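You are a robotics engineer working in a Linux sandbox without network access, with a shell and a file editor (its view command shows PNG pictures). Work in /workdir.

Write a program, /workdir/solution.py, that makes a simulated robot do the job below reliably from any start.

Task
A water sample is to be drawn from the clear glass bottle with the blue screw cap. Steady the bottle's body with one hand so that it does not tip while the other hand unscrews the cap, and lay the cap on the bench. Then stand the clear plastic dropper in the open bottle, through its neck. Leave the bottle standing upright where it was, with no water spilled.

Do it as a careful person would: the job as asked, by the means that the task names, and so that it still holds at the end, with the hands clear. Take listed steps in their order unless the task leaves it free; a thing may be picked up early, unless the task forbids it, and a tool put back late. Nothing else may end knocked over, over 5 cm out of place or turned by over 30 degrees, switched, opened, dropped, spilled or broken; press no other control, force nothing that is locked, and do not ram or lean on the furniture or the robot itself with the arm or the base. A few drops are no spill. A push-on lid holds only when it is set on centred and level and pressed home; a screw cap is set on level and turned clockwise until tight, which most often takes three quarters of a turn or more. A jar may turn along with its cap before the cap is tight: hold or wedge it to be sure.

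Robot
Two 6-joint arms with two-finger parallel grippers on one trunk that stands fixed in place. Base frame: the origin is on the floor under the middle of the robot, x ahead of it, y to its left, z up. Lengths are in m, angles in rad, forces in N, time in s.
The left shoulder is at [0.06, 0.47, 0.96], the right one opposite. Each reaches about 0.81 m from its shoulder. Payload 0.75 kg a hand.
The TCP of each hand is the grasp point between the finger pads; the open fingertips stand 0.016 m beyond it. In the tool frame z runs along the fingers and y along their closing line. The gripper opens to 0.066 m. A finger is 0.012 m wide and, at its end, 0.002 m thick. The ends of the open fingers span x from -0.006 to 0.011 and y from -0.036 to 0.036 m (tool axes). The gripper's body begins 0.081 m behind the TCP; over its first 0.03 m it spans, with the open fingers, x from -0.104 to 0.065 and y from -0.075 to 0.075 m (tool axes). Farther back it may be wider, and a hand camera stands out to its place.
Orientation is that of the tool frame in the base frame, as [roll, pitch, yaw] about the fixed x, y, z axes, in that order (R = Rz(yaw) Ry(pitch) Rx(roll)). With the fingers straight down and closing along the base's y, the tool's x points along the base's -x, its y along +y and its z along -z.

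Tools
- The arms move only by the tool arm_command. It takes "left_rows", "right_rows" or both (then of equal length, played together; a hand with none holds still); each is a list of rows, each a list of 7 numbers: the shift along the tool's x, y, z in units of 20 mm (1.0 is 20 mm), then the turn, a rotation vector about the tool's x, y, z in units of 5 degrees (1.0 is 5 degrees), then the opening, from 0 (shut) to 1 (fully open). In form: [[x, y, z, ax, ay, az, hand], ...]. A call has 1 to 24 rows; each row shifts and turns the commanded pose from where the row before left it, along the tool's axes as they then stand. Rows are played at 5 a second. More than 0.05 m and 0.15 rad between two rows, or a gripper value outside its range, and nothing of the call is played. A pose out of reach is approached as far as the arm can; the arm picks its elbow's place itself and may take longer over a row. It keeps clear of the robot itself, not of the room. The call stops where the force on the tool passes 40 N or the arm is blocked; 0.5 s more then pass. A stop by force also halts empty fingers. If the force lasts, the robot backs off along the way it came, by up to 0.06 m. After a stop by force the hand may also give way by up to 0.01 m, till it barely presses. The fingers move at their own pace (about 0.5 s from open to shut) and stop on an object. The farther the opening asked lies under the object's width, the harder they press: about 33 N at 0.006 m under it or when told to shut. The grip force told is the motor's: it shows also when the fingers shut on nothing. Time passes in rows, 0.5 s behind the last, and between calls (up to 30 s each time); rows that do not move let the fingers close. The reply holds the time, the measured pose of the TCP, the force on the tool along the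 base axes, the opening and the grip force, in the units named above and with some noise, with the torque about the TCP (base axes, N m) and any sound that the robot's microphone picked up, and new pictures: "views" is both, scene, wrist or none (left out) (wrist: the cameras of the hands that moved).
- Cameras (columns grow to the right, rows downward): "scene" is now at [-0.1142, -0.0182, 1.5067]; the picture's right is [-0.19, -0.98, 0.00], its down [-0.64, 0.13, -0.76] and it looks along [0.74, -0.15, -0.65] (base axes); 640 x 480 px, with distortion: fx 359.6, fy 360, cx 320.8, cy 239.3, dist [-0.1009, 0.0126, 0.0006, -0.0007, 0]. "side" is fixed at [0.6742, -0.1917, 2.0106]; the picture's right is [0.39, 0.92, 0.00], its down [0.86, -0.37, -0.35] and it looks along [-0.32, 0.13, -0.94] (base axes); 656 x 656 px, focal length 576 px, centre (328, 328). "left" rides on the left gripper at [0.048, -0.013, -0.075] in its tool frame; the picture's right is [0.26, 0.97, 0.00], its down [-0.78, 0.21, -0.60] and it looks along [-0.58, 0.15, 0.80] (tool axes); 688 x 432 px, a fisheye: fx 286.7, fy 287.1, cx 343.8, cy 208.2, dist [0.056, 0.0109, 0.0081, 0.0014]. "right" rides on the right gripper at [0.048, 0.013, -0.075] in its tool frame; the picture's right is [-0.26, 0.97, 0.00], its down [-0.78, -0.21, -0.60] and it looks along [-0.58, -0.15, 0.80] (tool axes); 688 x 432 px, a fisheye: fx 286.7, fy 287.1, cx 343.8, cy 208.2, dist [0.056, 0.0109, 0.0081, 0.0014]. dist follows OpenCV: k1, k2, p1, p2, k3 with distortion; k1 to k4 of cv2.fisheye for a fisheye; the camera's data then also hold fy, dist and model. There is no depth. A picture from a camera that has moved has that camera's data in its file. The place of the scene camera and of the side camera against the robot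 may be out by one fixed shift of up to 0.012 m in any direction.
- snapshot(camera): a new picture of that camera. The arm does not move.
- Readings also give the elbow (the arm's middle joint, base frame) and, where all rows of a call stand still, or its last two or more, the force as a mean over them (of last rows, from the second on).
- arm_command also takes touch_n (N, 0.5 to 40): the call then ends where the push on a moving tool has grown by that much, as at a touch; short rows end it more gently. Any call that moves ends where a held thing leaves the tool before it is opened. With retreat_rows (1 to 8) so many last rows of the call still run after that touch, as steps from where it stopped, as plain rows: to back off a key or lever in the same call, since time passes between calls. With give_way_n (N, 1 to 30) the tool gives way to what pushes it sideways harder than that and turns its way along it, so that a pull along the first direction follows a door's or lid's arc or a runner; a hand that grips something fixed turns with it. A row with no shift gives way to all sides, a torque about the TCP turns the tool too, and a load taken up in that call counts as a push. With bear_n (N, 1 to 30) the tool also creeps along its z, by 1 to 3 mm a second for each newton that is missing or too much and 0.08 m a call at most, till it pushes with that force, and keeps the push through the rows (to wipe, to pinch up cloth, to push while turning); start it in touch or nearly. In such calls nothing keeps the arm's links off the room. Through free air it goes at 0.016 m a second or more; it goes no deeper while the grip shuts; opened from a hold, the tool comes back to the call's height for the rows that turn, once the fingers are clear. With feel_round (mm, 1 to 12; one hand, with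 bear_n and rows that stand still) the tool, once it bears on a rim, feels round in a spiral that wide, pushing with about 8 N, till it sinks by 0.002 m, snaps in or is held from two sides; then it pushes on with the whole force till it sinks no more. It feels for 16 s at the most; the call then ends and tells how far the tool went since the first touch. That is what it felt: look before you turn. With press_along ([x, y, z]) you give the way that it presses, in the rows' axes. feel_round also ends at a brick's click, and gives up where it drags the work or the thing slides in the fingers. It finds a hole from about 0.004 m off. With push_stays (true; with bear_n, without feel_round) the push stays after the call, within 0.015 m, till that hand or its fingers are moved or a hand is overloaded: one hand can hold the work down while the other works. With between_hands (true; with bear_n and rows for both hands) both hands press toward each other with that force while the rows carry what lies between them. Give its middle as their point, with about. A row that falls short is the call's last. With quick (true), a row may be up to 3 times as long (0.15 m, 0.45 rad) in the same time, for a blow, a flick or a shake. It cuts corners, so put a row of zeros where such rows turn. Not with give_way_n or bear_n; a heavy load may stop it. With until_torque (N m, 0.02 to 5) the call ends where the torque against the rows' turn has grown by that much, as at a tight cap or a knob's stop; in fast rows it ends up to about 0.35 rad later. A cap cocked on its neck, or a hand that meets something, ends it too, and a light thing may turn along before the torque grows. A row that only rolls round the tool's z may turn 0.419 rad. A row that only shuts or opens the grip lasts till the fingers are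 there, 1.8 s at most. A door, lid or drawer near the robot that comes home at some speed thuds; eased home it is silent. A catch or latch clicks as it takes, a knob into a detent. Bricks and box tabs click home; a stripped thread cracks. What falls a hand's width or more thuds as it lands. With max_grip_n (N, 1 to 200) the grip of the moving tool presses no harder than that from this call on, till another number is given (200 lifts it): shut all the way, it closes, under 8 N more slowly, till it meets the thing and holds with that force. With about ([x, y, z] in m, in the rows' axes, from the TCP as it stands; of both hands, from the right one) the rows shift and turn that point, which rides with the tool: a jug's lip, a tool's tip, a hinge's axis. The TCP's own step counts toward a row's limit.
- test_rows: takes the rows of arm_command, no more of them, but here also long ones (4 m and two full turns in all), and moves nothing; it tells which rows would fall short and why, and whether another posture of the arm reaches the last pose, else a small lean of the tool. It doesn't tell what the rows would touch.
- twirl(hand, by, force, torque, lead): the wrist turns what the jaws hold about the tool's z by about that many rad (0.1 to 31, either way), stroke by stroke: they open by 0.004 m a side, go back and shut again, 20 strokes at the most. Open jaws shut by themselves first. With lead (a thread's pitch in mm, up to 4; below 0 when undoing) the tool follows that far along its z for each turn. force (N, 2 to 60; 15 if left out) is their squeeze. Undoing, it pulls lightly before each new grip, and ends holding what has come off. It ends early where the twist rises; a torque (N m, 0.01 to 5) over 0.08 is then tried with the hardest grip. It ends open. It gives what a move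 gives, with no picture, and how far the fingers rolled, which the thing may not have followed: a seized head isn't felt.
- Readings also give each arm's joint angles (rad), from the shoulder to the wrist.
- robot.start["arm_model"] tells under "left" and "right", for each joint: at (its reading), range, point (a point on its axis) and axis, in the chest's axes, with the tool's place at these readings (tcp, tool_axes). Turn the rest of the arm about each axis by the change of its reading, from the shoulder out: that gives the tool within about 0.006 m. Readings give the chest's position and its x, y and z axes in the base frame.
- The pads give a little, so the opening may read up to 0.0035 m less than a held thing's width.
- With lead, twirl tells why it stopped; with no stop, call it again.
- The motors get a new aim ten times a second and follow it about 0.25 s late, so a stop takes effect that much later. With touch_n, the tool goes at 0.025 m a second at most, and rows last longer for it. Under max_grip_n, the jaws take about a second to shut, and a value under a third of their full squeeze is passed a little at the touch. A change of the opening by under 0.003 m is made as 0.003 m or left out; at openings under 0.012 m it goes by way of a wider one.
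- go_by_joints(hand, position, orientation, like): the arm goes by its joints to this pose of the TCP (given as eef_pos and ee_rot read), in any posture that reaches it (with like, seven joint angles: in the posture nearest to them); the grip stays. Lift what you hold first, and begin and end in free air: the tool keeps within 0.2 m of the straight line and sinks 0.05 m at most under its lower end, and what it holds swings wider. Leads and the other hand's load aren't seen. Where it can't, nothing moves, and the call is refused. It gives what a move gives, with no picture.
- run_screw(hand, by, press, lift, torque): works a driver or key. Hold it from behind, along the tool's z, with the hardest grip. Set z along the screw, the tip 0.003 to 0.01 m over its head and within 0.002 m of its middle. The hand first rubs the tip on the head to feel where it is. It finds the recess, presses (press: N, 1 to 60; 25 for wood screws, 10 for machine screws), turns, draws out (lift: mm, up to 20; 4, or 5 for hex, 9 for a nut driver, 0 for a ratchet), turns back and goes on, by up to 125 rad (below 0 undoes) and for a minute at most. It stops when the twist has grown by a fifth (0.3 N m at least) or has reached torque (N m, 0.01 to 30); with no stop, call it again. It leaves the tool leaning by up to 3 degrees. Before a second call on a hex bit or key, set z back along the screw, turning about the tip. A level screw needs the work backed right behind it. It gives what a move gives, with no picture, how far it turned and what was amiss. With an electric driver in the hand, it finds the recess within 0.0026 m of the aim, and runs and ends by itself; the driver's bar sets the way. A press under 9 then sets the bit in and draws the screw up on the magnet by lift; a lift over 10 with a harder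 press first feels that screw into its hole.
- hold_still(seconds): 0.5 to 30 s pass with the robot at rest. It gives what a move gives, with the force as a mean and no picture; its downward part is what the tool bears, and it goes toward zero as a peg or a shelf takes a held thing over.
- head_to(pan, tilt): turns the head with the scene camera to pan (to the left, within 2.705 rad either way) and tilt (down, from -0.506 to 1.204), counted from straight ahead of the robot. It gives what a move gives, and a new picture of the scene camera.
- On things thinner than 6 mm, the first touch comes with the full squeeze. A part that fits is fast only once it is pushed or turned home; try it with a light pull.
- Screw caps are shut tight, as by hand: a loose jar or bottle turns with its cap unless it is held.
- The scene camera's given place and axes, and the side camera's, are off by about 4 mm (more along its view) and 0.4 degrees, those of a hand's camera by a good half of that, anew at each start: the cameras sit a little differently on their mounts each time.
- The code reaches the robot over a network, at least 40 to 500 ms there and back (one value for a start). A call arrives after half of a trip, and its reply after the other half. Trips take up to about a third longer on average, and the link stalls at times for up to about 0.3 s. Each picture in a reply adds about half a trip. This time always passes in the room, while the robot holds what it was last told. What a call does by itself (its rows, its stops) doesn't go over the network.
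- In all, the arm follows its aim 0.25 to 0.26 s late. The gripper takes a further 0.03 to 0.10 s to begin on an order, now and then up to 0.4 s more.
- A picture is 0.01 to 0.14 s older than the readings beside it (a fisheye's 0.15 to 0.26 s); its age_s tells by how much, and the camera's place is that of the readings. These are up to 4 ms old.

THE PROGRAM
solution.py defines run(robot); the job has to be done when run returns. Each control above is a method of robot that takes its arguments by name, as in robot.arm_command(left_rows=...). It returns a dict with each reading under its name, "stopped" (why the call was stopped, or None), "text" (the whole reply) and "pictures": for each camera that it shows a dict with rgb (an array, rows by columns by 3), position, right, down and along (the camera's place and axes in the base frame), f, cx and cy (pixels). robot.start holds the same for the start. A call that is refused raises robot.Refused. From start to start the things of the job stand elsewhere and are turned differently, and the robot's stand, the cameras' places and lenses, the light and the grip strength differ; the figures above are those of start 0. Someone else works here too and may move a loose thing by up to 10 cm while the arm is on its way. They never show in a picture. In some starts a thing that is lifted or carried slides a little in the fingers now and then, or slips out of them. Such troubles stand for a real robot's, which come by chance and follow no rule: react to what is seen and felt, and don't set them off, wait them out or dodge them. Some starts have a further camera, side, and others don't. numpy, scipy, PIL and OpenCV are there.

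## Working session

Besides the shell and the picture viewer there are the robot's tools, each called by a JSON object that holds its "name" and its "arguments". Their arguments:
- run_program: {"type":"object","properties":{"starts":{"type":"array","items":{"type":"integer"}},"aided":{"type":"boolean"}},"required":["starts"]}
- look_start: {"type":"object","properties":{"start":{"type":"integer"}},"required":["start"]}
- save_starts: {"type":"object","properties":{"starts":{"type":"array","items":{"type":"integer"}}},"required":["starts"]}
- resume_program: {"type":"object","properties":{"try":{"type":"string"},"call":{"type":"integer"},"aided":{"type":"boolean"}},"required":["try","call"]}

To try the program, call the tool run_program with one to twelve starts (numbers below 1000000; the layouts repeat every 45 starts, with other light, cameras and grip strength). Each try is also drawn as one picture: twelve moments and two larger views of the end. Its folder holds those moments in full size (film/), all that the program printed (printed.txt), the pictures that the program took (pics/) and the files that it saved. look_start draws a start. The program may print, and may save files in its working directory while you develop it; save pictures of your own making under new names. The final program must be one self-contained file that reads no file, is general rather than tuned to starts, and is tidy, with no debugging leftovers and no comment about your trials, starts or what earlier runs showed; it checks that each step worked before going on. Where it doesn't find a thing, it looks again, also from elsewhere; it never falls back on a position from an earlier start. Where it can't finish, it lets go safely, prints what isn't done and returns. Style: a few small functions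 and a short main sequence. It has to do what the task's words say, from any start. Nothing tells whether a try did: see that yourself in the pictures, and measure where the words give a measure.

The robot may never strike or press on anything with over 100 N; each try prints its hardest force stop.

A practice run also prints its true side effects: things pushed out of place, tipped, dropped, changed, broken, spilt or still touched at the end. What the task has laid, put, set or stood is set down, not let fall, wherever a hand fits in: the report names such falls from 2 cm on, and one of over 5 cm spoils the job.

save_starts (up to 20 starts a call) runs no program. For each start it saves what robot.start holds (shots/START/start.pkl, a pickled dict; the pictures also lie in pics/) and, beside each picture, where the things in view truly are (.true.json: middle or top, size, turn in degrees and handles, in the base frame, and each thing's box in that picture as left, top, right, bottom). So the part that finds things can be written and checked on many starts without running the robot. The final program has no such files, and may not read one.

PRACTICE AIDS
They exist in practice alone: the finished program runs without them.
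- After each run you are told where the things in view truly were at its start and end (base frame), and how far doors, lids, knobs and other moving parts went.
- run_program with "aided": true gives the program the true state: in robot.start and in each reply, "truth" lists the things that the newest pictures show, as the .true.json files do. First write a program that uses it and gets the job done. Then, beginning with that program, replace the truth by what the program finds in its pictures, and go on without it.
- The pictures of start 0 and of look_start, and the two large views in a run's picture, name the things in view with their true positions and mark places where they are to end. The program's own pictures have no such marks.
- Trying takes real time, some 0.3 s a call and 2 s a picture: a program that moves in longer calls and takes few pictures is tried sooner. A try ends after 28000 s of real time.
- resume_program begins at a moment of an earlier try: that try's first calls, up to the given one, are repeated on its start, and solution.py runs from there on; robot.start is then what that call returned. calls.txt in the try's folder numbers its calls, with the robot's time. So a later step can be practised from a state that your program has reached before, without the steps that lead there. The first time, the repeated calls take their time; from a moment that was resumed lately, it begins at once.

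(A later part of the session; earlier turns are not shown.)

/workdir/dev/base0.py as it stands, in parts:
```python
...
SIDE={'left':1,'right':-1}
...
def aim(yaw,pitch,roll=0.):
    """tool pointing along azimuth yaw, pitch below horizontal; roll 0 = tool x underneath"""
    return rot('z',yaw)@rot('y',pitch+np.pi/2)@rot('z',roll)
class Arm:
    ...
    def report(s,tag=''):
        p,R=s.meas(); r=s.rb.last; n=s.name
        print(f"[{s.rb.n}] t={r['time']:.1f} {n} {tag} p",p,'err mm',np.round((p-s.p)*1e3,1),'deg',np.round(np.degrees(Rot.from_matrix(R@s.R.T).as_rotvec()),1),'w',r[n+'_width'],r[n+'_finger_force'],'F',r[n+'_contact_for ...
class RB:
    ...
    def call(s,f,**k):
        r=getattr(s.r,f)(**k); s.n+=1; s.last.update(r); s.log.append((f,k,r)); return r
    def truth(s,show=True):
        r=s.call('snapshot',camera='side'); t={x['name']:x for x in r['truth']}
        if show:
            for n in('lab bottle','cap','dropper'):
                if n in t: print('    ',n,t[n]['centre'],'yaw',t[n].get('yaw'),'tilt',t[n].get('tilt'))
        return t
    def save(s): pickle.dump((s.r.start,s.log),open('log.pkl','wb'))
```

{"name": "run_program", "arguments": {"starts": [4], "aided": true}}

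```text
start 4: the program ran to its end; ended at 29 s after 19 calls; force stops 0; side effects: none; picture: runs/004_start4/film.png
truly, at the start (base frame, m): lab bottle middle [0.474, 0.109, 0.978], turned 106.0 degrees; dropper middle [0.415, 0.014, 0.917], turned 180.0 degrees; bench scale tare button middle [0.534, 0.595, 0.929], slid to -0.0 (shut 0.0, open 0.002); nail brush middle [0.58, 0.38, 0.927], turned 0.0 degrees; sampling spoon middle [0.586, 0.474, 0.914], turned 5.0 degrees; sponge middle [0.57, 0.28, 0.926]; cap middle [0.474, 0.109, 1.039], turned 106.0 degrees; bench scale middle [0.62, 0.65, 0.919], turned -90.0 degrees
truly, at the end (base frame, m): lab bottle middle [0.474, 0.109, 0.978], turned 106.0 degrees; dropper middle [0.415, 0.014, 0.917], turned 180.0 degrees; cap middle [0.474, 0.109, 1.039], turned 106.0 degrees; sponge middle [0.57, 0.28, 0.926]; ink pad middle [0.69, -0.07, 0.916], turned -96.0 degrees; rubber stamp middle [0.73, 0.13, 0.948], turned -80.0 degrees; nail brush middle [0.58, 0.38, 0.927], turned 0.0 degrees
truly, parts that move: bench scale tare button slides from 0 (shut) to 2 (open) mm: -0 at the start, -0 to -0 on the way, -0 at the end
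 p [ 0.3597 -0.048   1.1085] err mm [  2.    5.7 -11.5] deg [-1.3  0.3 -0. ] w 0.066 0.0 F [9.6, 10.6, 2.6] T [0.28, -0.1, 0.03] q [0.956, -0.033, 0.0, 1.785, -0.031, 0.34, 0.023]
[11] t=16.9 right  p [ 0.2989 -0.2988  1.156 ] err mm [-1.1  1.2 -2. ] deg [-0.5 -0.4  0.6] w 0.066 0.0 F [-10.6, -7.0, -12.6] T [0.07, -0.29, -0.01] q [0.628, -0.171, 0.0, 1.436, -0.01, 1.876, 0.614]
[12] t=19.5 left  p [0.3615 0.2104 1.1188] err mm [ 0.6  2.8 -1.2] deg [ 0.5 -0.1  0.2] w 0.066 0.0 F [-10.9, 10.4, -10.7] T [-0.3, -0.24, 0.02] q [0.714, 0.164, 0.0, 1.162, -0.007, 1.82, -0.002]
[13] t=20.7 left  p [0.4129 0.1622 1.0986] err mm [-0.8  0.6 -1.4] deg [ 0.6  0.  -0. ] w 0.066 0.0 F [-16.3, 15.1, -13.0] T [-0.17, -0.23, -0.02] q [0.721, 0.454, 0.0, 0.796, -0.007, 1.899, 0.0]
[14] t=21.7 left  p [0.4367 0.14   1.0987] err mm [-7.2  4.7 -1.3] deg [0.4 0.  0.1] w 0.066 0.1 F [-8.8, 6.6, -3.3] T [-0.21, -0.16, 0.02] q [0.721, 0.75, 0.0, 0.258, -0.007, 2.14, 0.002]
[15] t=23.3 left  p [0.3288 0.1026 1.0844] err mm [ -1.2   2.6 -15.6] deg [ 2.2  1.  -0. ] w 0.066 0.0 F [14.7, -19.7, 10.2] T [0.34, 0.16, -0.01] q [0.942, 0.401, 0.0, 0.93, -0.009, 1.852, 0.222]
[16] t=25.1 left  p [0.3546 0.0294 1.0167] err mm [-5.4  9.4 -3.3] deg [ 0.8 -0.1 -0.3] w 0.066 0.1 F [-14.8, 23.9, -9.1] T [0.14, 0.03, -0.03] q [0.984, 0.703, 0.0, 0.646, -0.009, 1.803, 0.976]
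[17] t=26.1 left  p [0.3554 0.0272 0.9503] err mm [ -4.6   7.2 -19.7] deg [ 2.1  0.8 -0.3] w 0.066 0.1 F [14.7, -22.9, 2.6] T [0.3, 0.09, -0.03] q [0.986, 0.705, 0.0, 0.866, -0.009, 1.609, 0.979]
[18] t=27.6 left  p [0.354  0.0272 1.0483] err mm [ -6.    7.2 -51.7] deg [ 0.5 -0.2 -0.1] w 0.066 0.0 F [-7.0, 10.9, -2.7] T [-0.31, -0.11, -0.07] q [0.988, 0.841, 0.0, 0.274, -0.009, 2.033, 0.981]
time: 28.7
left_eef_pos: [0.3539, 0.0268, 1.0484]
left_ee_rot: [3.133, 0.003, 3.138]
left_contact_force: [-5.5, 10.2, -2.3]
left_wrist_torque: [-0.34, -0.12, -0.08]
left_width: 0.066
left_finger_force: 0.0
left_joint angles: [0.988, 0.848, 0.0, 0.26, -0.009, 2.04, 0.981]
left_elbow: [0.2052, 0.249, 1.1139]
right_eef_pos: [0.2996, -0.299, 1.1578]
right_ee_rot: [-3.135, 0.005, -3.136]
right_contact_force: [-5.4, -2.5, -5.0]
right_wrist_torque: [0.05, -0.17, 0.01]
right_width: 0.066
right_finger_force: 0.1
right_joint angles: [0.625, -0.168, 0.0, 1.428, -0.009, 1.881, 0.616]
right_elbow: [0.0671, -0.465, 1.2661]
chest position: [-0.0002, 0.0001, 0.9598]
chest axes: [[1.0, 0.0, 0.0], [0.0, 1.0, 0.0], [0.0, 0.0, 1.0]]
head pan, tilt: [0.0, 0.85]
```

```bash
cd /workdir; ls runs/004_start4 runs/004_start4/*/; cat runs/004_start4/calls.txt | cut -c1-150; head -60 runs/004_start4/printed.txt | cut -c1-900 | grep -v "^left_\|^right_\|^chest"
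```

```text
runs/004_start4:
calls.txt
film
film.png
log.pkl
pics
printed.txt
solution.py

runs/004_start4/film/:
00_0s.png
01_5s.png
02_10s.png
03_11s.png
04_12s.png
05_19s.png
06_22s.png
07_23s.png
08_25s.png
09_26s.png
10_29s.png
11_29s.png

runs/004_start4/pics/:
000_left.json
000_left.png
000_right.json
000_right.png
000_scene.json
000_scene.png
000_side.json
000_side.png
002_right.json
002_right.png
002_scene.json
002_scene.png
006_right.json
006_right.png
006_scene.json
006_scene.png
007_right.json
007_right.png
007_scene.json
007_scene.png
008_right.json
008_right.png
008_scene.json
008_scene.png
009_side.json
009_side.png
012_left.json
012_left.png
012_scene.json
012_scene.png
013_left.json
013_left.png
013_scene.json
013_scene.png
014_left.json
014_left.png
014_scene.json
014_scene.png
015_left.json
015_left.png
015_scene.json
015_scene.png
016_left.json
016_left.png
016_scene.json
016_scene.png
017_left.json
017_left.png
017_scene.json
017_scene.png
019_scene.json
019_scene.png
1 1.4 s arm_command
2 4.9 s arm_command
3 6.2 s arm_command
4 7.3 s arm_command
5 8.4 s arm_command
6 10.1 s arm_command
7 11.1 s arm_command
8 12.2 s arm_command
9 12.3 s snapshot
10 14.2 s arm_command
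11 16.9 s arm_command
12 19.5 s arm_command
13 20.7 s arm_command
14 21.7 s arm_command
15 23.3 s arm_command
16 25.1 s arm_command
17 26.1 s arm_command
18 27.6 s arm_command
19 28.7 s head_to
[{'name': 'lab bottle', 'centre': [0.474, 0.109, 0.978], 'size': [0.07, 0.07, 0.136], 'yaw': 106.0, 'tilt': 0, 'foot_top_z': [0.91, 1.046]}, {'name': 'dropper', 'centre': [0.415, 0.014, 0.917], 'size': [0.155, 0.013, 0.014], 'yaw': 180.0, 'tilt': 0, 'foot_top_z': [0.91, 0.924]}, {'name': 'bench scale tare button', 'centre': [0.534, 0.595, 0.929], 'handles': [[0.534, 0.595, 0.931]], 'moves': 'slides', 'axis': [0.0, 0.0, -1.0], 'now': -0.0, 'shut_open': [0.0, 0.002]}, {'name': 'nail brush', 'centre': [0.58, 0.38, 0.927], 'size': [0.095, 0.036, 0.034], 'yaw': 0.0, 'tilt': 0, 'foot_top_z': [0.91, 0.944]}, {'name': 'sampling spoon', 'centre': [0.586, 0.474, 0.914], 'size': [0.172, 0.042, 0.016], 'yaw': 5.0, 'tilt': 4, 'foot_top_z': [0.9, 0.928]}, {'name': 'sponge', 'centre': [0.57, 0.28, 0.926], 'corners': [[0.619, 0.302, 0.913], [0.531, 0.317, 0.913], [0.521, 0.258, 0.927], [0.609, 0.243, 0.
[1] t=1.4 left  p [0.3004 0.4698 1.1582] err mm [0. 0. 0.] deg [0. 0. 0.] w 0.066 0.0 F [-0.7, 0.5, -1.2] T [0.0, -0.26, 0.01] q [0.002, -0.337, 0.0, 1.585, -0.002, 1.901, 0.002]
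time: 1.4
left joints allow a turn about the tool's z of: [2.967, -2.967]
head pan, tilt: [0.023, 0.846]
dict_keys(['stopped', 'text', 'time', 'left_eef_pos', 'left_ee_rot', 'left_contact_force', 'left_mean force', 'left_wrist_torque', 'left_width', 'left_finger_force', 'left_joint angles', 'left_elbow', 'right_eef_pos', 'right_ee_rot', 'right_contact_force', 'right_mean force', 'right_wrist_torque', 'right_width', 'right_finger_force', 'right_joint angles', 'right_elbow', "left joints allow a turn about the tool's z of", 'chest position', 'chest axes', 'head pan, tilt', 'truth', 'pictures'])
[2] t=4.9 right  p [ 0.3575 -0.0571  1.115 ] err mm [-0.2 -3.4 -5. ] deg [-1.3  0.3 -0.4] w 0.066 0.1 F [-7.4, -11.1, -5.7] T [-0.23, 0.18, -0.04] q [0.951, -0.066, 0.0, 1.799, -0.035, 0.36, 0.03]
[3] t=6.2 right  p [ 0.3578 -0.0558  1.1158] err mm [ 0.1 -2.1 -4.2] deg [-1.1  0.1 -0.4] w 0.066 0.1 F [-6.7, -12.1, -3.9] T [-0.34, 0.23, -0.03] q [0.953, -0.063, 0.0, 1.798, -0.035, 0.354, 0.028]
[4] t=7.3 right  p [ 0.3579 -0.0555  1.1162] err mm [ 0.2 -1.8 -3.8] deg [-1.   0.  -0.4] w 0.066 0.1 F [-6.8, -9.6, -2.9] T [-0.3, 0.22, -0.05] q [0.953, -0.063, 0.0, 1.796, -0.035, 0.354, 0.028]
[5] t=8.4 right  p [ 0.3579 -0.055   1.1164] err mm [ 0.2 -1.3 -3.6] deg [-1.   0.  -0.4] w 0.066 0.0 F [-5.8, -8.6, -2.4] T [-0.29, 0.2, 0.02] q [0.953, -0.063, 0.0, 1.794, -0.035, 0.354, 0.028]
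[6] t=10.1 right  p [0.413  0.0268 1.0133] err mm [-2.8 -0.9 -6.7] deg [-1.3  0.4  0.3] w 0.066 0.1 F [-9.4, -13.8, 0.4] T [-0.34, 0.23, -0.02] q [0.955, 0.34, 0.0, 1.639, -0.037, 0.066, 0.028]
[7] t=11.1 right  p [0.4367 0.0582 1.0141] err mm [-2.4 -2.  -5.9] deg [-1.   0.1  0.2] w 0.066 0.1 F [-12.2, -15.4, -3.3] T [0.24, -0.21, 0.01] q [0.951, 0.461, 0.0, 1.443, -0.005, 0.133, -0.005]
[8] t=12.2 right  p [0.4398 0.0606 1.0295] err mm [ 0.7  0.4 -0.5] deg [-0.8  0.1  0.1] w 0.066 0.1 F [2.8, 4.0, 5.3] T [-0.24, 0.11, -0.02] q [0.949, 0.463, 0.0, 1.557, -0.009, -0.236, -0.002]
[{'name': 'lab bottle', 'centre': [0.474, 0.109, 0.978], 'size': [0.07, 0.07, 0.136], 'yaw': 106.0, 'tilt': 0, 'foot_top_z': [0.91, 1.046]}, {'name': 'dropper', 'centre': [0.415, 0.014, 0.917], 'size': [0.155, 0.013, 0.014], 'yaw': 180.0, 'tilt': 0, 'foot_top_z': [0.91, 0.924]}, {'name': 'cap', 'centre': [0.474, 0.109, 1.039], 'size': [0.047, 0.047, 0.026], 'yaw': 106.0, 'tilt': 0, 'foot_top_z': [1.026, 1.052]}, {'name': 'sponge', 'centre': [0.57, 0.28, 0.926], 'corners': [[0.619, 0.302, 0.913], [0.531, 0.317, 0.913], [0.521, 0.258, 0.927], [0.609, 0.243, 0.939]], 'top_z': 0.942}, {'name': 'ink pad', 'centre': [0.69, -0.07, 0.916], 'size': [0.11, 0.075, 0.012], 'yaw': -96.0, 'tilt': 0, 'foot_top_z': [0.91, 0.922]}, {'name': 'rubber stamp', 'centre': [0.73, 0.13, 0.948], 'size': [0.062, 0.03, 0.077], 'yaw': -80.0, 'tilt': 0, 'foot_top_z': [0.91, 0.987]}, {'name': 'bench scale tare button'
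taken dict_keys(['stopped', 'text', 'taken', 'truth', 'pictures']) [{'name': 'lab bottle', 'centre': [0.474, 0.109, 0.978], 'size': [0.07, 0.07, 0.136], 'yaw': 106.0, 'tilt': 0, 'foot_top_z': [0.91, 1.046]}, {'name': 'dropper', 'centre': [0.415, 0.014, 0.917], 'size': [0.155, 0.013, 0.014], 'yaw': 180.0, 'tilt': 0, 'foot_top_z': [0.91, 0.924]}, {'name': 'cap', 'centre': [0.474, 0.109, 1.039], 'size': [0.047, 0.047, 0.026], 'yaw': 106.0, 'tilt': 0, 'foot_top_z': [1.026, 1.052]}, {'name': 'sponge', 'centre': [0.57, 0.28, 0.926], 'corners': [[0.619, 0.302, 0.913], [0.531, 0.317, 0.913], [0.521, 0.258, 0.927], [0.609, 0.243, 0.939]], 'top_z': 0.942}, {'name': 'ink pad', 'centre': [0.69, -0.07, 0.916], 'size': [0.11, 0.075, 0.012], 'yaw': -96.0, 'tilt': 0, 'foot_top_z': [0.91, 0.922]}, {'name': 'rubber stamp', 'centre': [0.73, 0.13, 0.948], 'size': [0.062, 0.03, 0.077], 'yaw': -80.0, 'tilt': 
[10] t=14.2 right  p [ 0.3597 -0.048   1.1085] err mm [  2.    5.7 -11.5] deg [-1.3  0.3 -0. ] w 0.066 0.0 F [9.6, 10.6, 2.6] T [0.28, -0.1, 0.03] q [0.956, -0.033, 0.0, 1.785, -0.031, 0.34, 0.023]
[11] t=16.9 right  p [ 0.2989 -0.2988  1.156 ] err mm [-1.1  1.2 -2. ] deg [-0.5 -0.4  0.6] w 0.066 0.0 F [-10.6, -7.0, -12.6] T [0.07, -0.29, -0.01] q [0.628, -0.171, 0.0, 1.436, -0.01, 1.876, 0.614]
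[12] t=19.5 left  p [0.3615 0.2104 1.1188] err mm [ 0.6  2.8 -1.2] deg [ 0.5 -0.1  0.2] w 0.066 0.0 F [-10.9, 10.4, -10.7] T [-0.3, -0.24, 0.02] q [0.714, 0.164, 0.0, 1.162, -0.007, 1.82, -0.002]
[13] t=20.7 left  p [0.4129 0.1622 1.0986] err mm [-0.8  0.6 -1.4] deg [ 0.6  0.  -0. ] w 0.066 0.0 F [-16.3, 15.1, -13.0] T [-0.17, -0.23, -0.02] q [0.721, 0.454, 0.0, 0.796, -0.007, 1.899, 0.0]
[14] t=21.7 left  p [0.4367 0.14   1.0987] err mm [-7.2  4.7 -1.3] deg [0.4 0.  0.1] w 0.066 0.1 F [-8.8, 6.6, -3.3] T [-0.21, -0.16, 0.02] q [0.721, 0.75, 0.0, 0.258, -0.007, 2.14, 0.002]
[15] t=23.3 left  p [0.3288 0.1026 1.0844] err mm [ -1.2   2.6 -15.6] deg [ 2.2  1.  -0. ] w 0.066 0.0 F [14.7, -19.7, 10.2] T [0.34, 0.16, -0.01] q [0.942, 0.401, 0.0, 0.93, -0.009, 1.852, 0.222]
[16] t=25.1 left  p [0.3546 0.0294 1.0167] err mm [-5.4  9.4 -3.3] deg [ 0.8 -0.1 -0.3] w 0.066 0.1 F [-14.8, 23.9, -9.1] T [0.14, 0.03, -0.03] q [0.984, 0.703, 0.0, 0.646, -0.009, 1.803, 0.976]
[17] t=26.1 left  p [0.3554 0.0272 0.9503] err mm [ -4.6   7.2 -19.7] deg [ 2.1  0.8 -0.3] w 0.066 0.1 F [14.7, -22.9, 2.6] T [0.3, 0.09, -0.03] q [0.986, 0.705, 0.0, 0.866, -0.009, 1.609, 0.979]
[18] t=27.6 left  p [0.354  0.0272 1.0483] err mm [ -6.    7.2 -51.7] deg [ 0.5 -0.2 -0.1] w 0.066 0.0 F [-7.0, 10.9, -2.7] T [-0.31, -0.11, -0.07] q [0.988, 0.841, 0.0, 0.274, -0.009, 2.033, 0.981]
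time: 28.7
```

View /workdir/runs/004_start4/film.png

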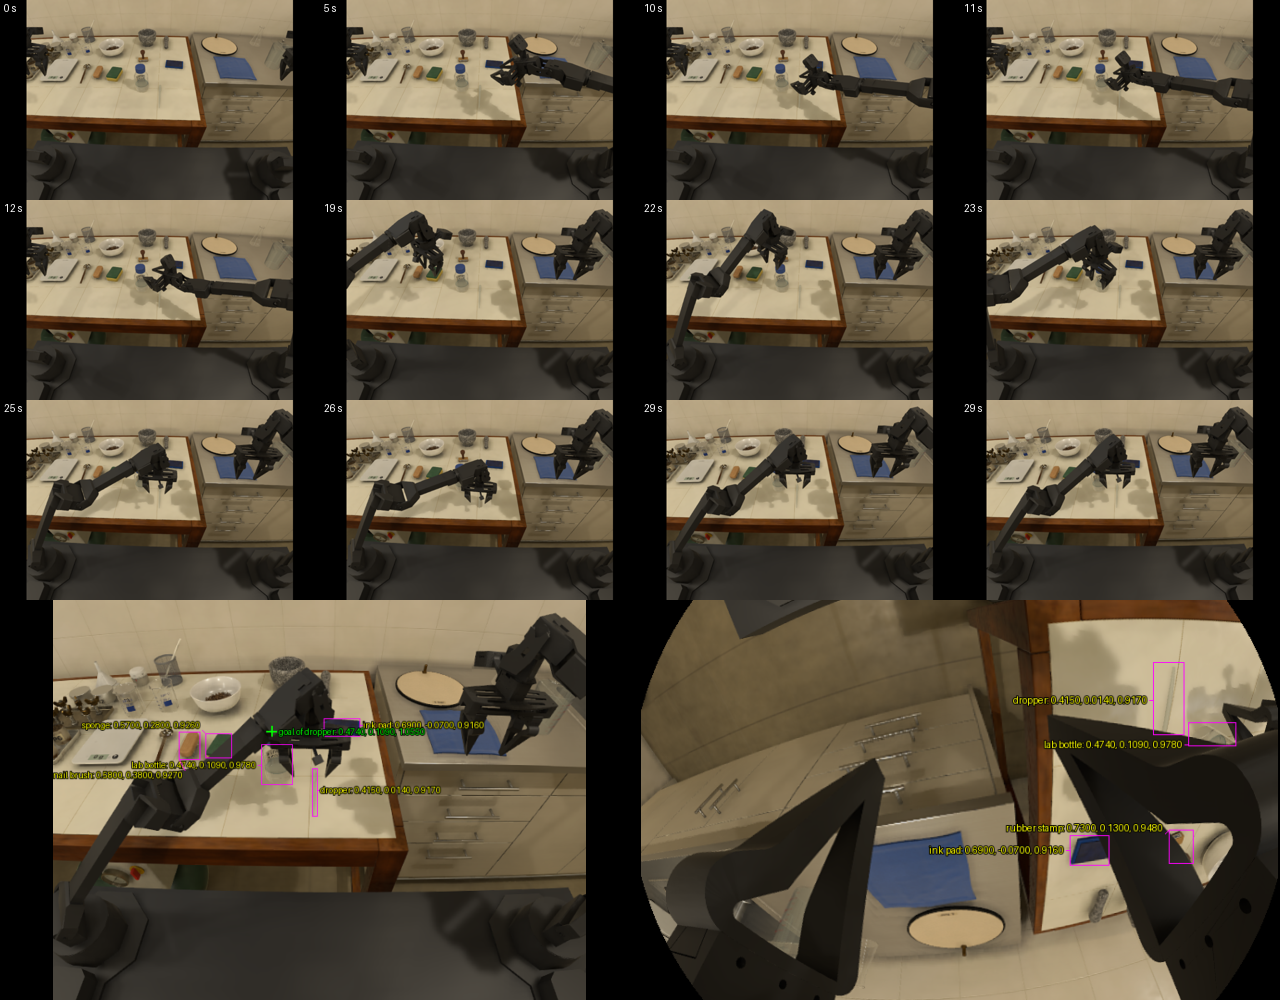

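```bash
cd /workdir; cat > dev/mont.py <<'E'
import sys,cv2,numpy as np,glob,os
def mont(files,out,cols=3,scale=1.0):
    ims=[]
    for f in files:
        im=cv2.imread(f) if isinstance(f,str) else f
        if scale!=1: im=cv2.resize(im,None,fx=scale,fy=scale,interpolation=cv2.INTER_AREA if scale<1 else cv2.INTER_CUBIC)
        if isinstance(f,str): cv2.putText(im,os.path.basename(f)[:-4],(5,18),0,0.55,(0,255,255),1)
        ims.append(im)
    h=max(i.shape[0] for i in ims);w=max(i.shape[1] for i in ims)
    rows=(len(ims)+cols-1)//cols
    M=np.zeros((h*rows,w*cols,3),np.uint8)
    for k,i in enumerate(ims): M[k//cols*h:k//cols*h+i.shape[0],k%cols*w:k%cols*w+i.shape[1]]=i
    cv2.imwrite(out,M,[1,90])
if __name__=='__main__':
    mont(sys.argv[3:],'/workdir/v/a.jpg',int(sys.argv[1]),float(sys.argv[2]))
E
cd runs/004_start4/pics; python3 ../../../dev/mont.py 3 0.95 002_right.png 006_right.png 007_right.png 008_right.png 012_left.png 014_left.png 015_left.png 016_left.png 017_left.png
```

```text
(no output)
```

View /workdir/v/a.jpg

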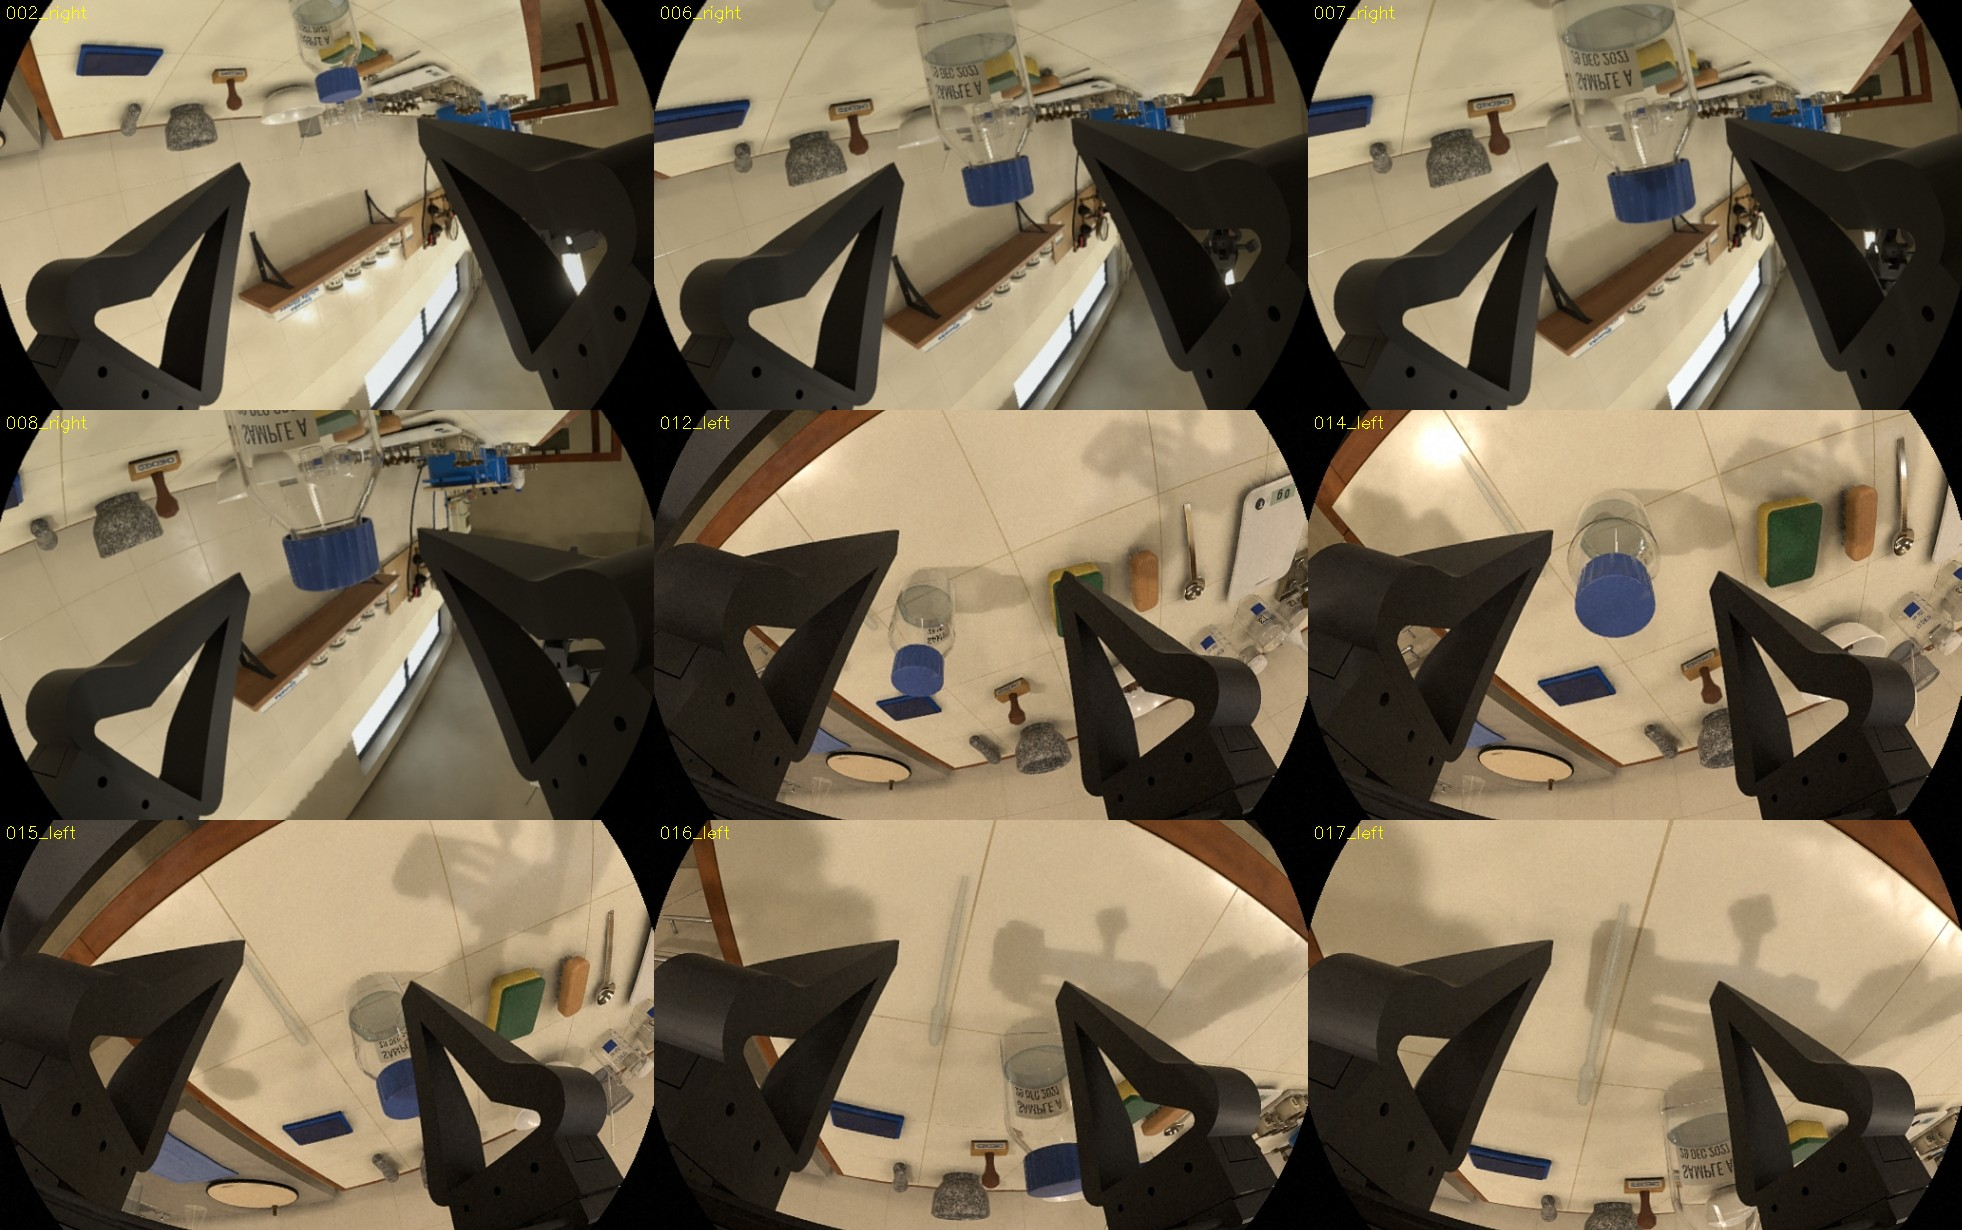

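```bash
cd /workdir; cat > dev/cam.py <<'E'
import numpy as np, cv2, json
from scipy.spatial.transform import Rotation as Rot
def load(path):
    c=json.load(open(path[:-4]+'.json')); c={k:(np.array(v) if isinstance(v,list) else v) for k,v in c.items()}
    c['rgb']=cv2.imread(path)[:,:,::-1].copy(); return c
def axes(c):
    A=np.array([c['right'],c['down'],c['along']]); U,_,V=np.linalg.svd(A); return U@V
def proj(c,P):
    q=(np.asarray(P,float)-c['position'])@axes(c).T
    x,y,z=q[...,0],q[...,1],q[...,2]
    if c.get('model')=='fisheye':
        r=np.hypot(x,y)+1e-12; t=np.arctan2(r,z); k=c['dist']; t2=t*t
        s=t*(1+t2*(k[0]+t2*(k[1]+t2*(k[2]+t2*k[3]))))/r; u,v=x*s,y*s
    else:
        x,y=x/z,y/z; u,v=x,y
        if 'dist' in c:
            k=c['dist']; r2=x*x+y*y; s=1+r2*(k[0]+r2*(k[1]+r2*k[4]))
            u=x*s+2*k[2]*x*y+k[3]*(r2+2*x*x); v=y*s+k[2]*(r2+2*y*y)+2*k[3]*x*y
    return np.stack([u*c['f']+c['cx'],v*c.get('fy',c['f'])+c['cy']],-1)
def plane(c,o,ex,ey,w,h,res):
    X,Y=np.meshgrid((np.arange(w)-w/2)*res,(np.arange(h)-h/2)*res)
    uv=proj(c,np.array(o)+X[...,None]*np.array(ex)+Y[...,None]*np.array(ey)).astype(np.float32)
    return cv2.remap(c['rgb'],uv[...,0],uv[...,1],cv2.INTER_CUBIC)
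E
cat > dev/t1.py <<'E'
from cam import *
ims=[]
for n in ['006','007','008']:
    c=load(f'../runs/004_start4/pics/{n}_right.png')
    B=np.array([0.474,0.109,0.99]); u=B-c['position']; u[2]=0; print(np.linalg.norm(u),c['position']); u/=np.linalg.norm(u)
    im=plane(c,B,[u[1],-u[0],0],[0,0,-1],600,900,0.0002)
    for k in range(0,900,50):
        cv2.line(im,(0,k),(15,k),(255,0,0)); cv2.putText(im,'%.3f'%(0.99-(k-450)*0.0002),(18,k+4),0,0.4,(255,0,0))
    for k in range(0,600,50): cv2.line(im,(k,0),(k,15),(255,0,0))
    ims.append(im)
cv2.imwrite('../v/a.jpg',np.hstack(ims)[:,:,::-1])
ims=[]
for n in ['015','016','017']:
    c=load(f'../runs/004_start4/pics/{n}_left.png')
    ims.append(plane(c,[0.415,0.014,0.915],[1,0,0],[0,-1,0],1200,330,0.0002))
cv2.imwrite('../v/b.jpg',np.vstack(ims)[:,:,::-1])
E
cd dev; python3 t1.py
```

```text
0.1915177537462258 [ 0.3516 -0.0383  1.0054]
0.1519385402062294 [ 0.3754 -0.0066  1.0056]
0.14297052143711303 [ 3.816e-01 -1.000e-04  9.992e-01]
```

View /workdir/v/a.jpg

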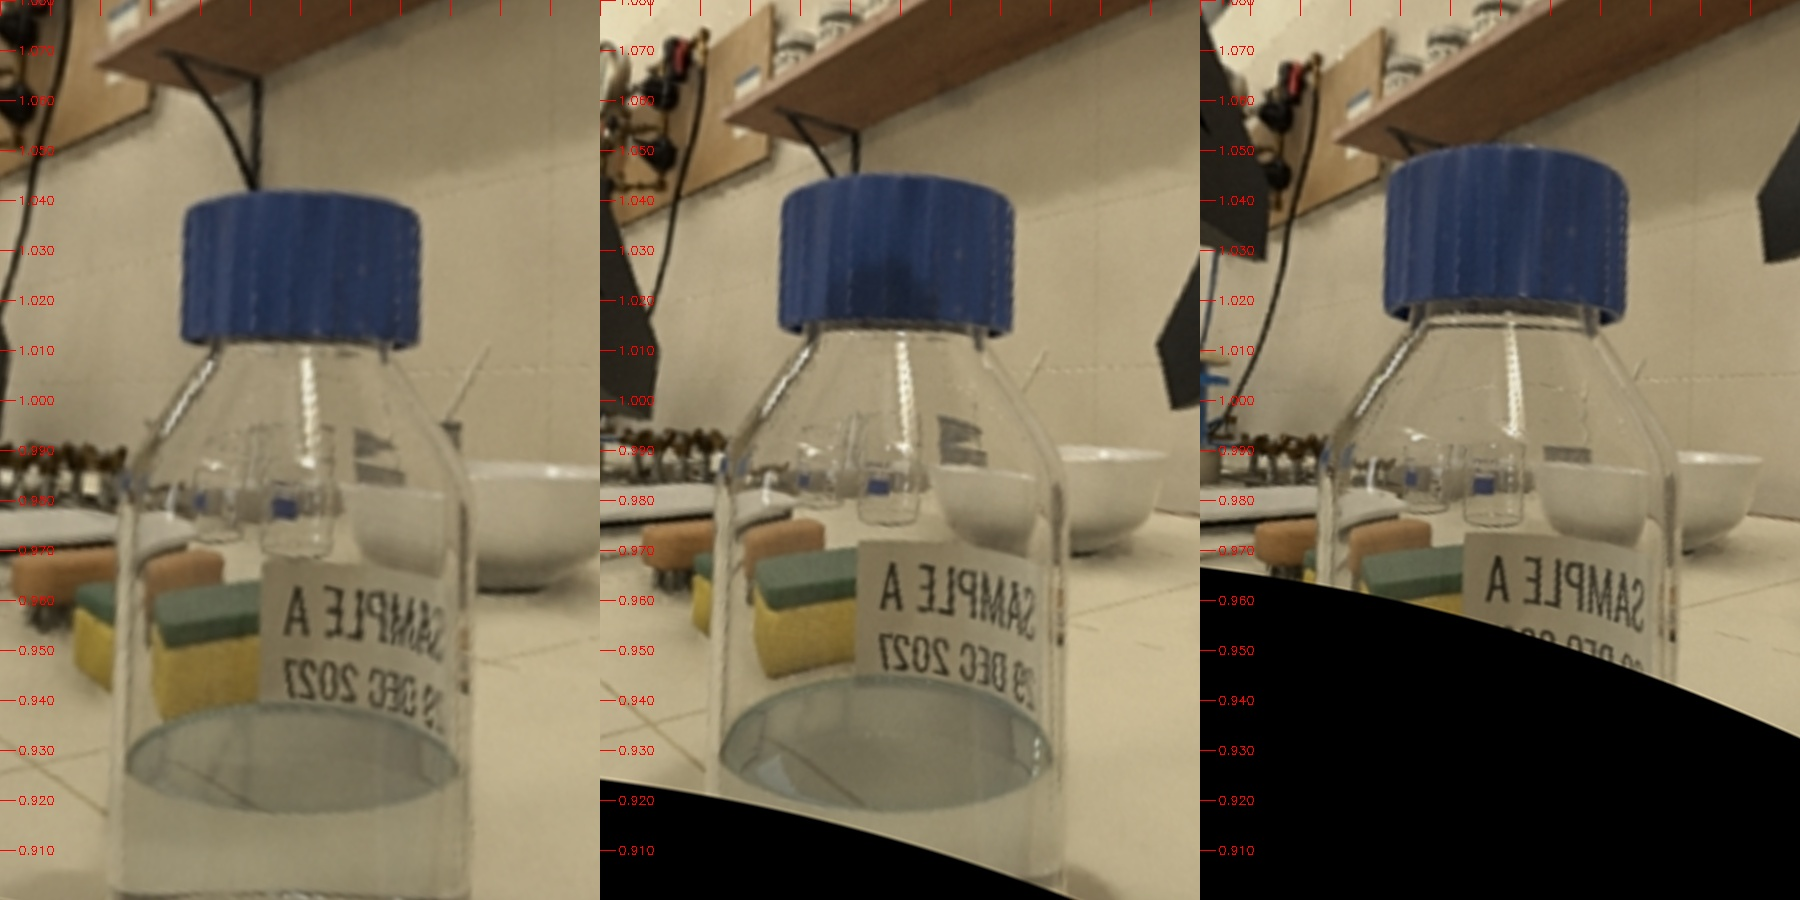

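View /workdir/v/b.jpg

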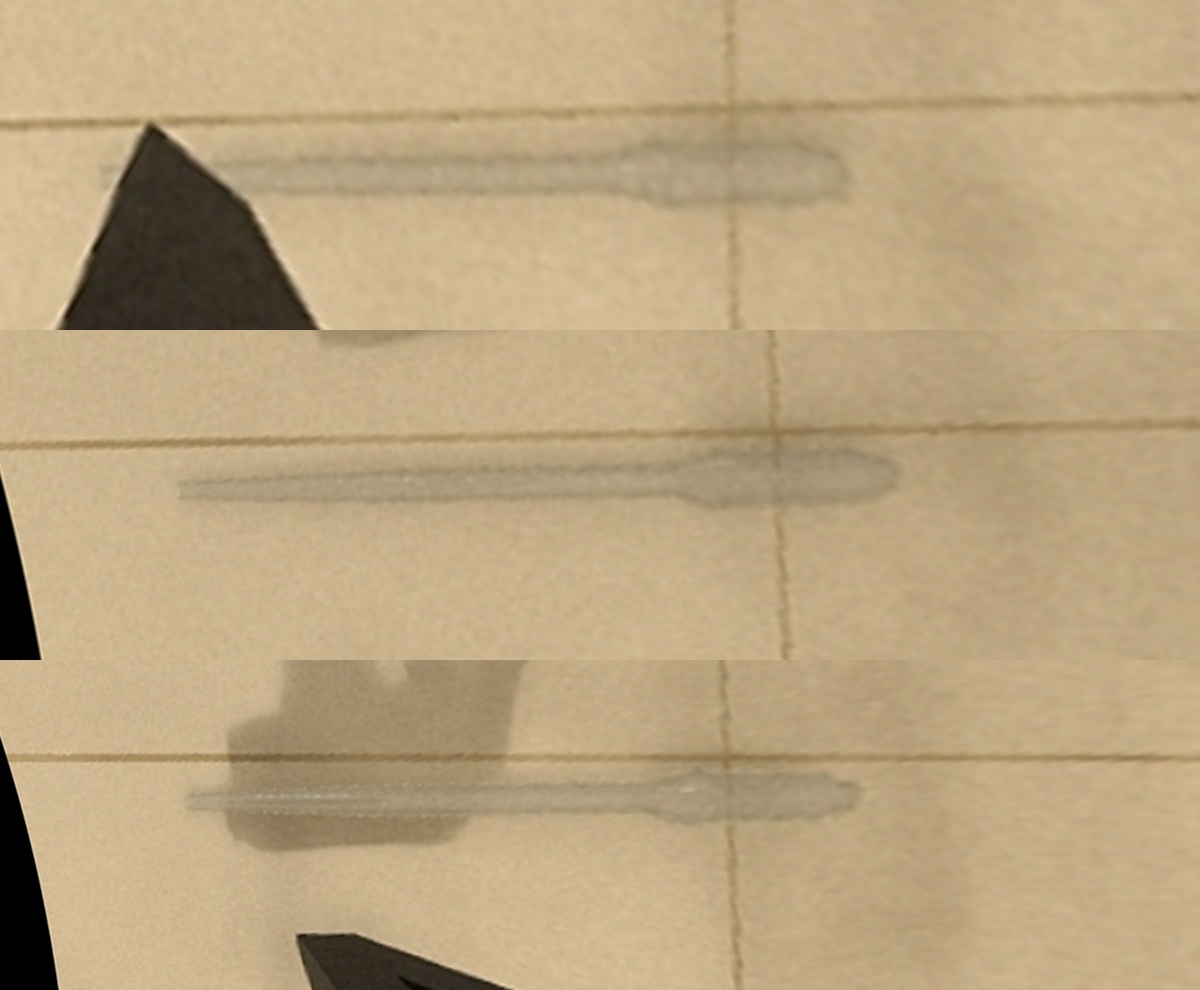

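```bash
cd /workdir; cat > dev/e2.py <<'E'
def run(robot):
    rb=RB(robot); A={n:Arm(rb,n) for n in SIDE}; rng=np.random.default_rng(0); cmds=[]
    def go(a,*x,**k):
        a.go(*x,**k); cmds.append((rb.n,a.name,a.p.copy(),a.R.copy()))
    try:
        rb.call('head_to',pan=0.0,tilt=0.85); rb.truth()
        for n,a in A.items():
            sg=SIDE[n]; home=(a.p.copy(),a.R.copy())
            for az,D,z,pitch,dy,roll in [(0.7,0.4,1.12,1.57,0,0),(0.8,0.48,1.1,1.57,0,0.7),(0.9,0.48,1.1,1.57,0,-0.7),(1.1,0.5,1.12,1.2,0,0),(0.8,0.55,1.14,0.9,0,0),(0.7,0.6,1.14,0.5,0,0),(0.9,0.68,1.14,0.4,0,0),(0.9,0.6,1.14,0.4,0.5,0),(0.9,0.55,1.14,0.7,-0.5,0)]:
                az*=-sg; u=np.array([np.cos(az),np.sin(az),0]); p=a.sh+D*u; p[2]=z
                go(a,p,aim(az+dy,pitch,roll),still=2,views='wrist')
                if pitch in(1.2,0.4) and dy==0:
                    for d in ([0,0,1],[0,0,-1],u,-u,np.cross(u,[0,0,1]),-np.cross(u,[0,0,1])):
                        for i in range(4): go(a,a.p+0.005*np.array(d),still=1)
                    for i in range(2): rb.call('hold_still',seconds=3); a.report('hold'); cmds.append((rb.n,a.name,a.p.copy(),a.R.copy()))
            go(a,*home)
    finally: rb.save(); pickle.dump(cmds,open('cmds.pkl','wb'))
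E
cat dev/base0.py dev/e2.py > solution.py
```

```text
(no output)
```

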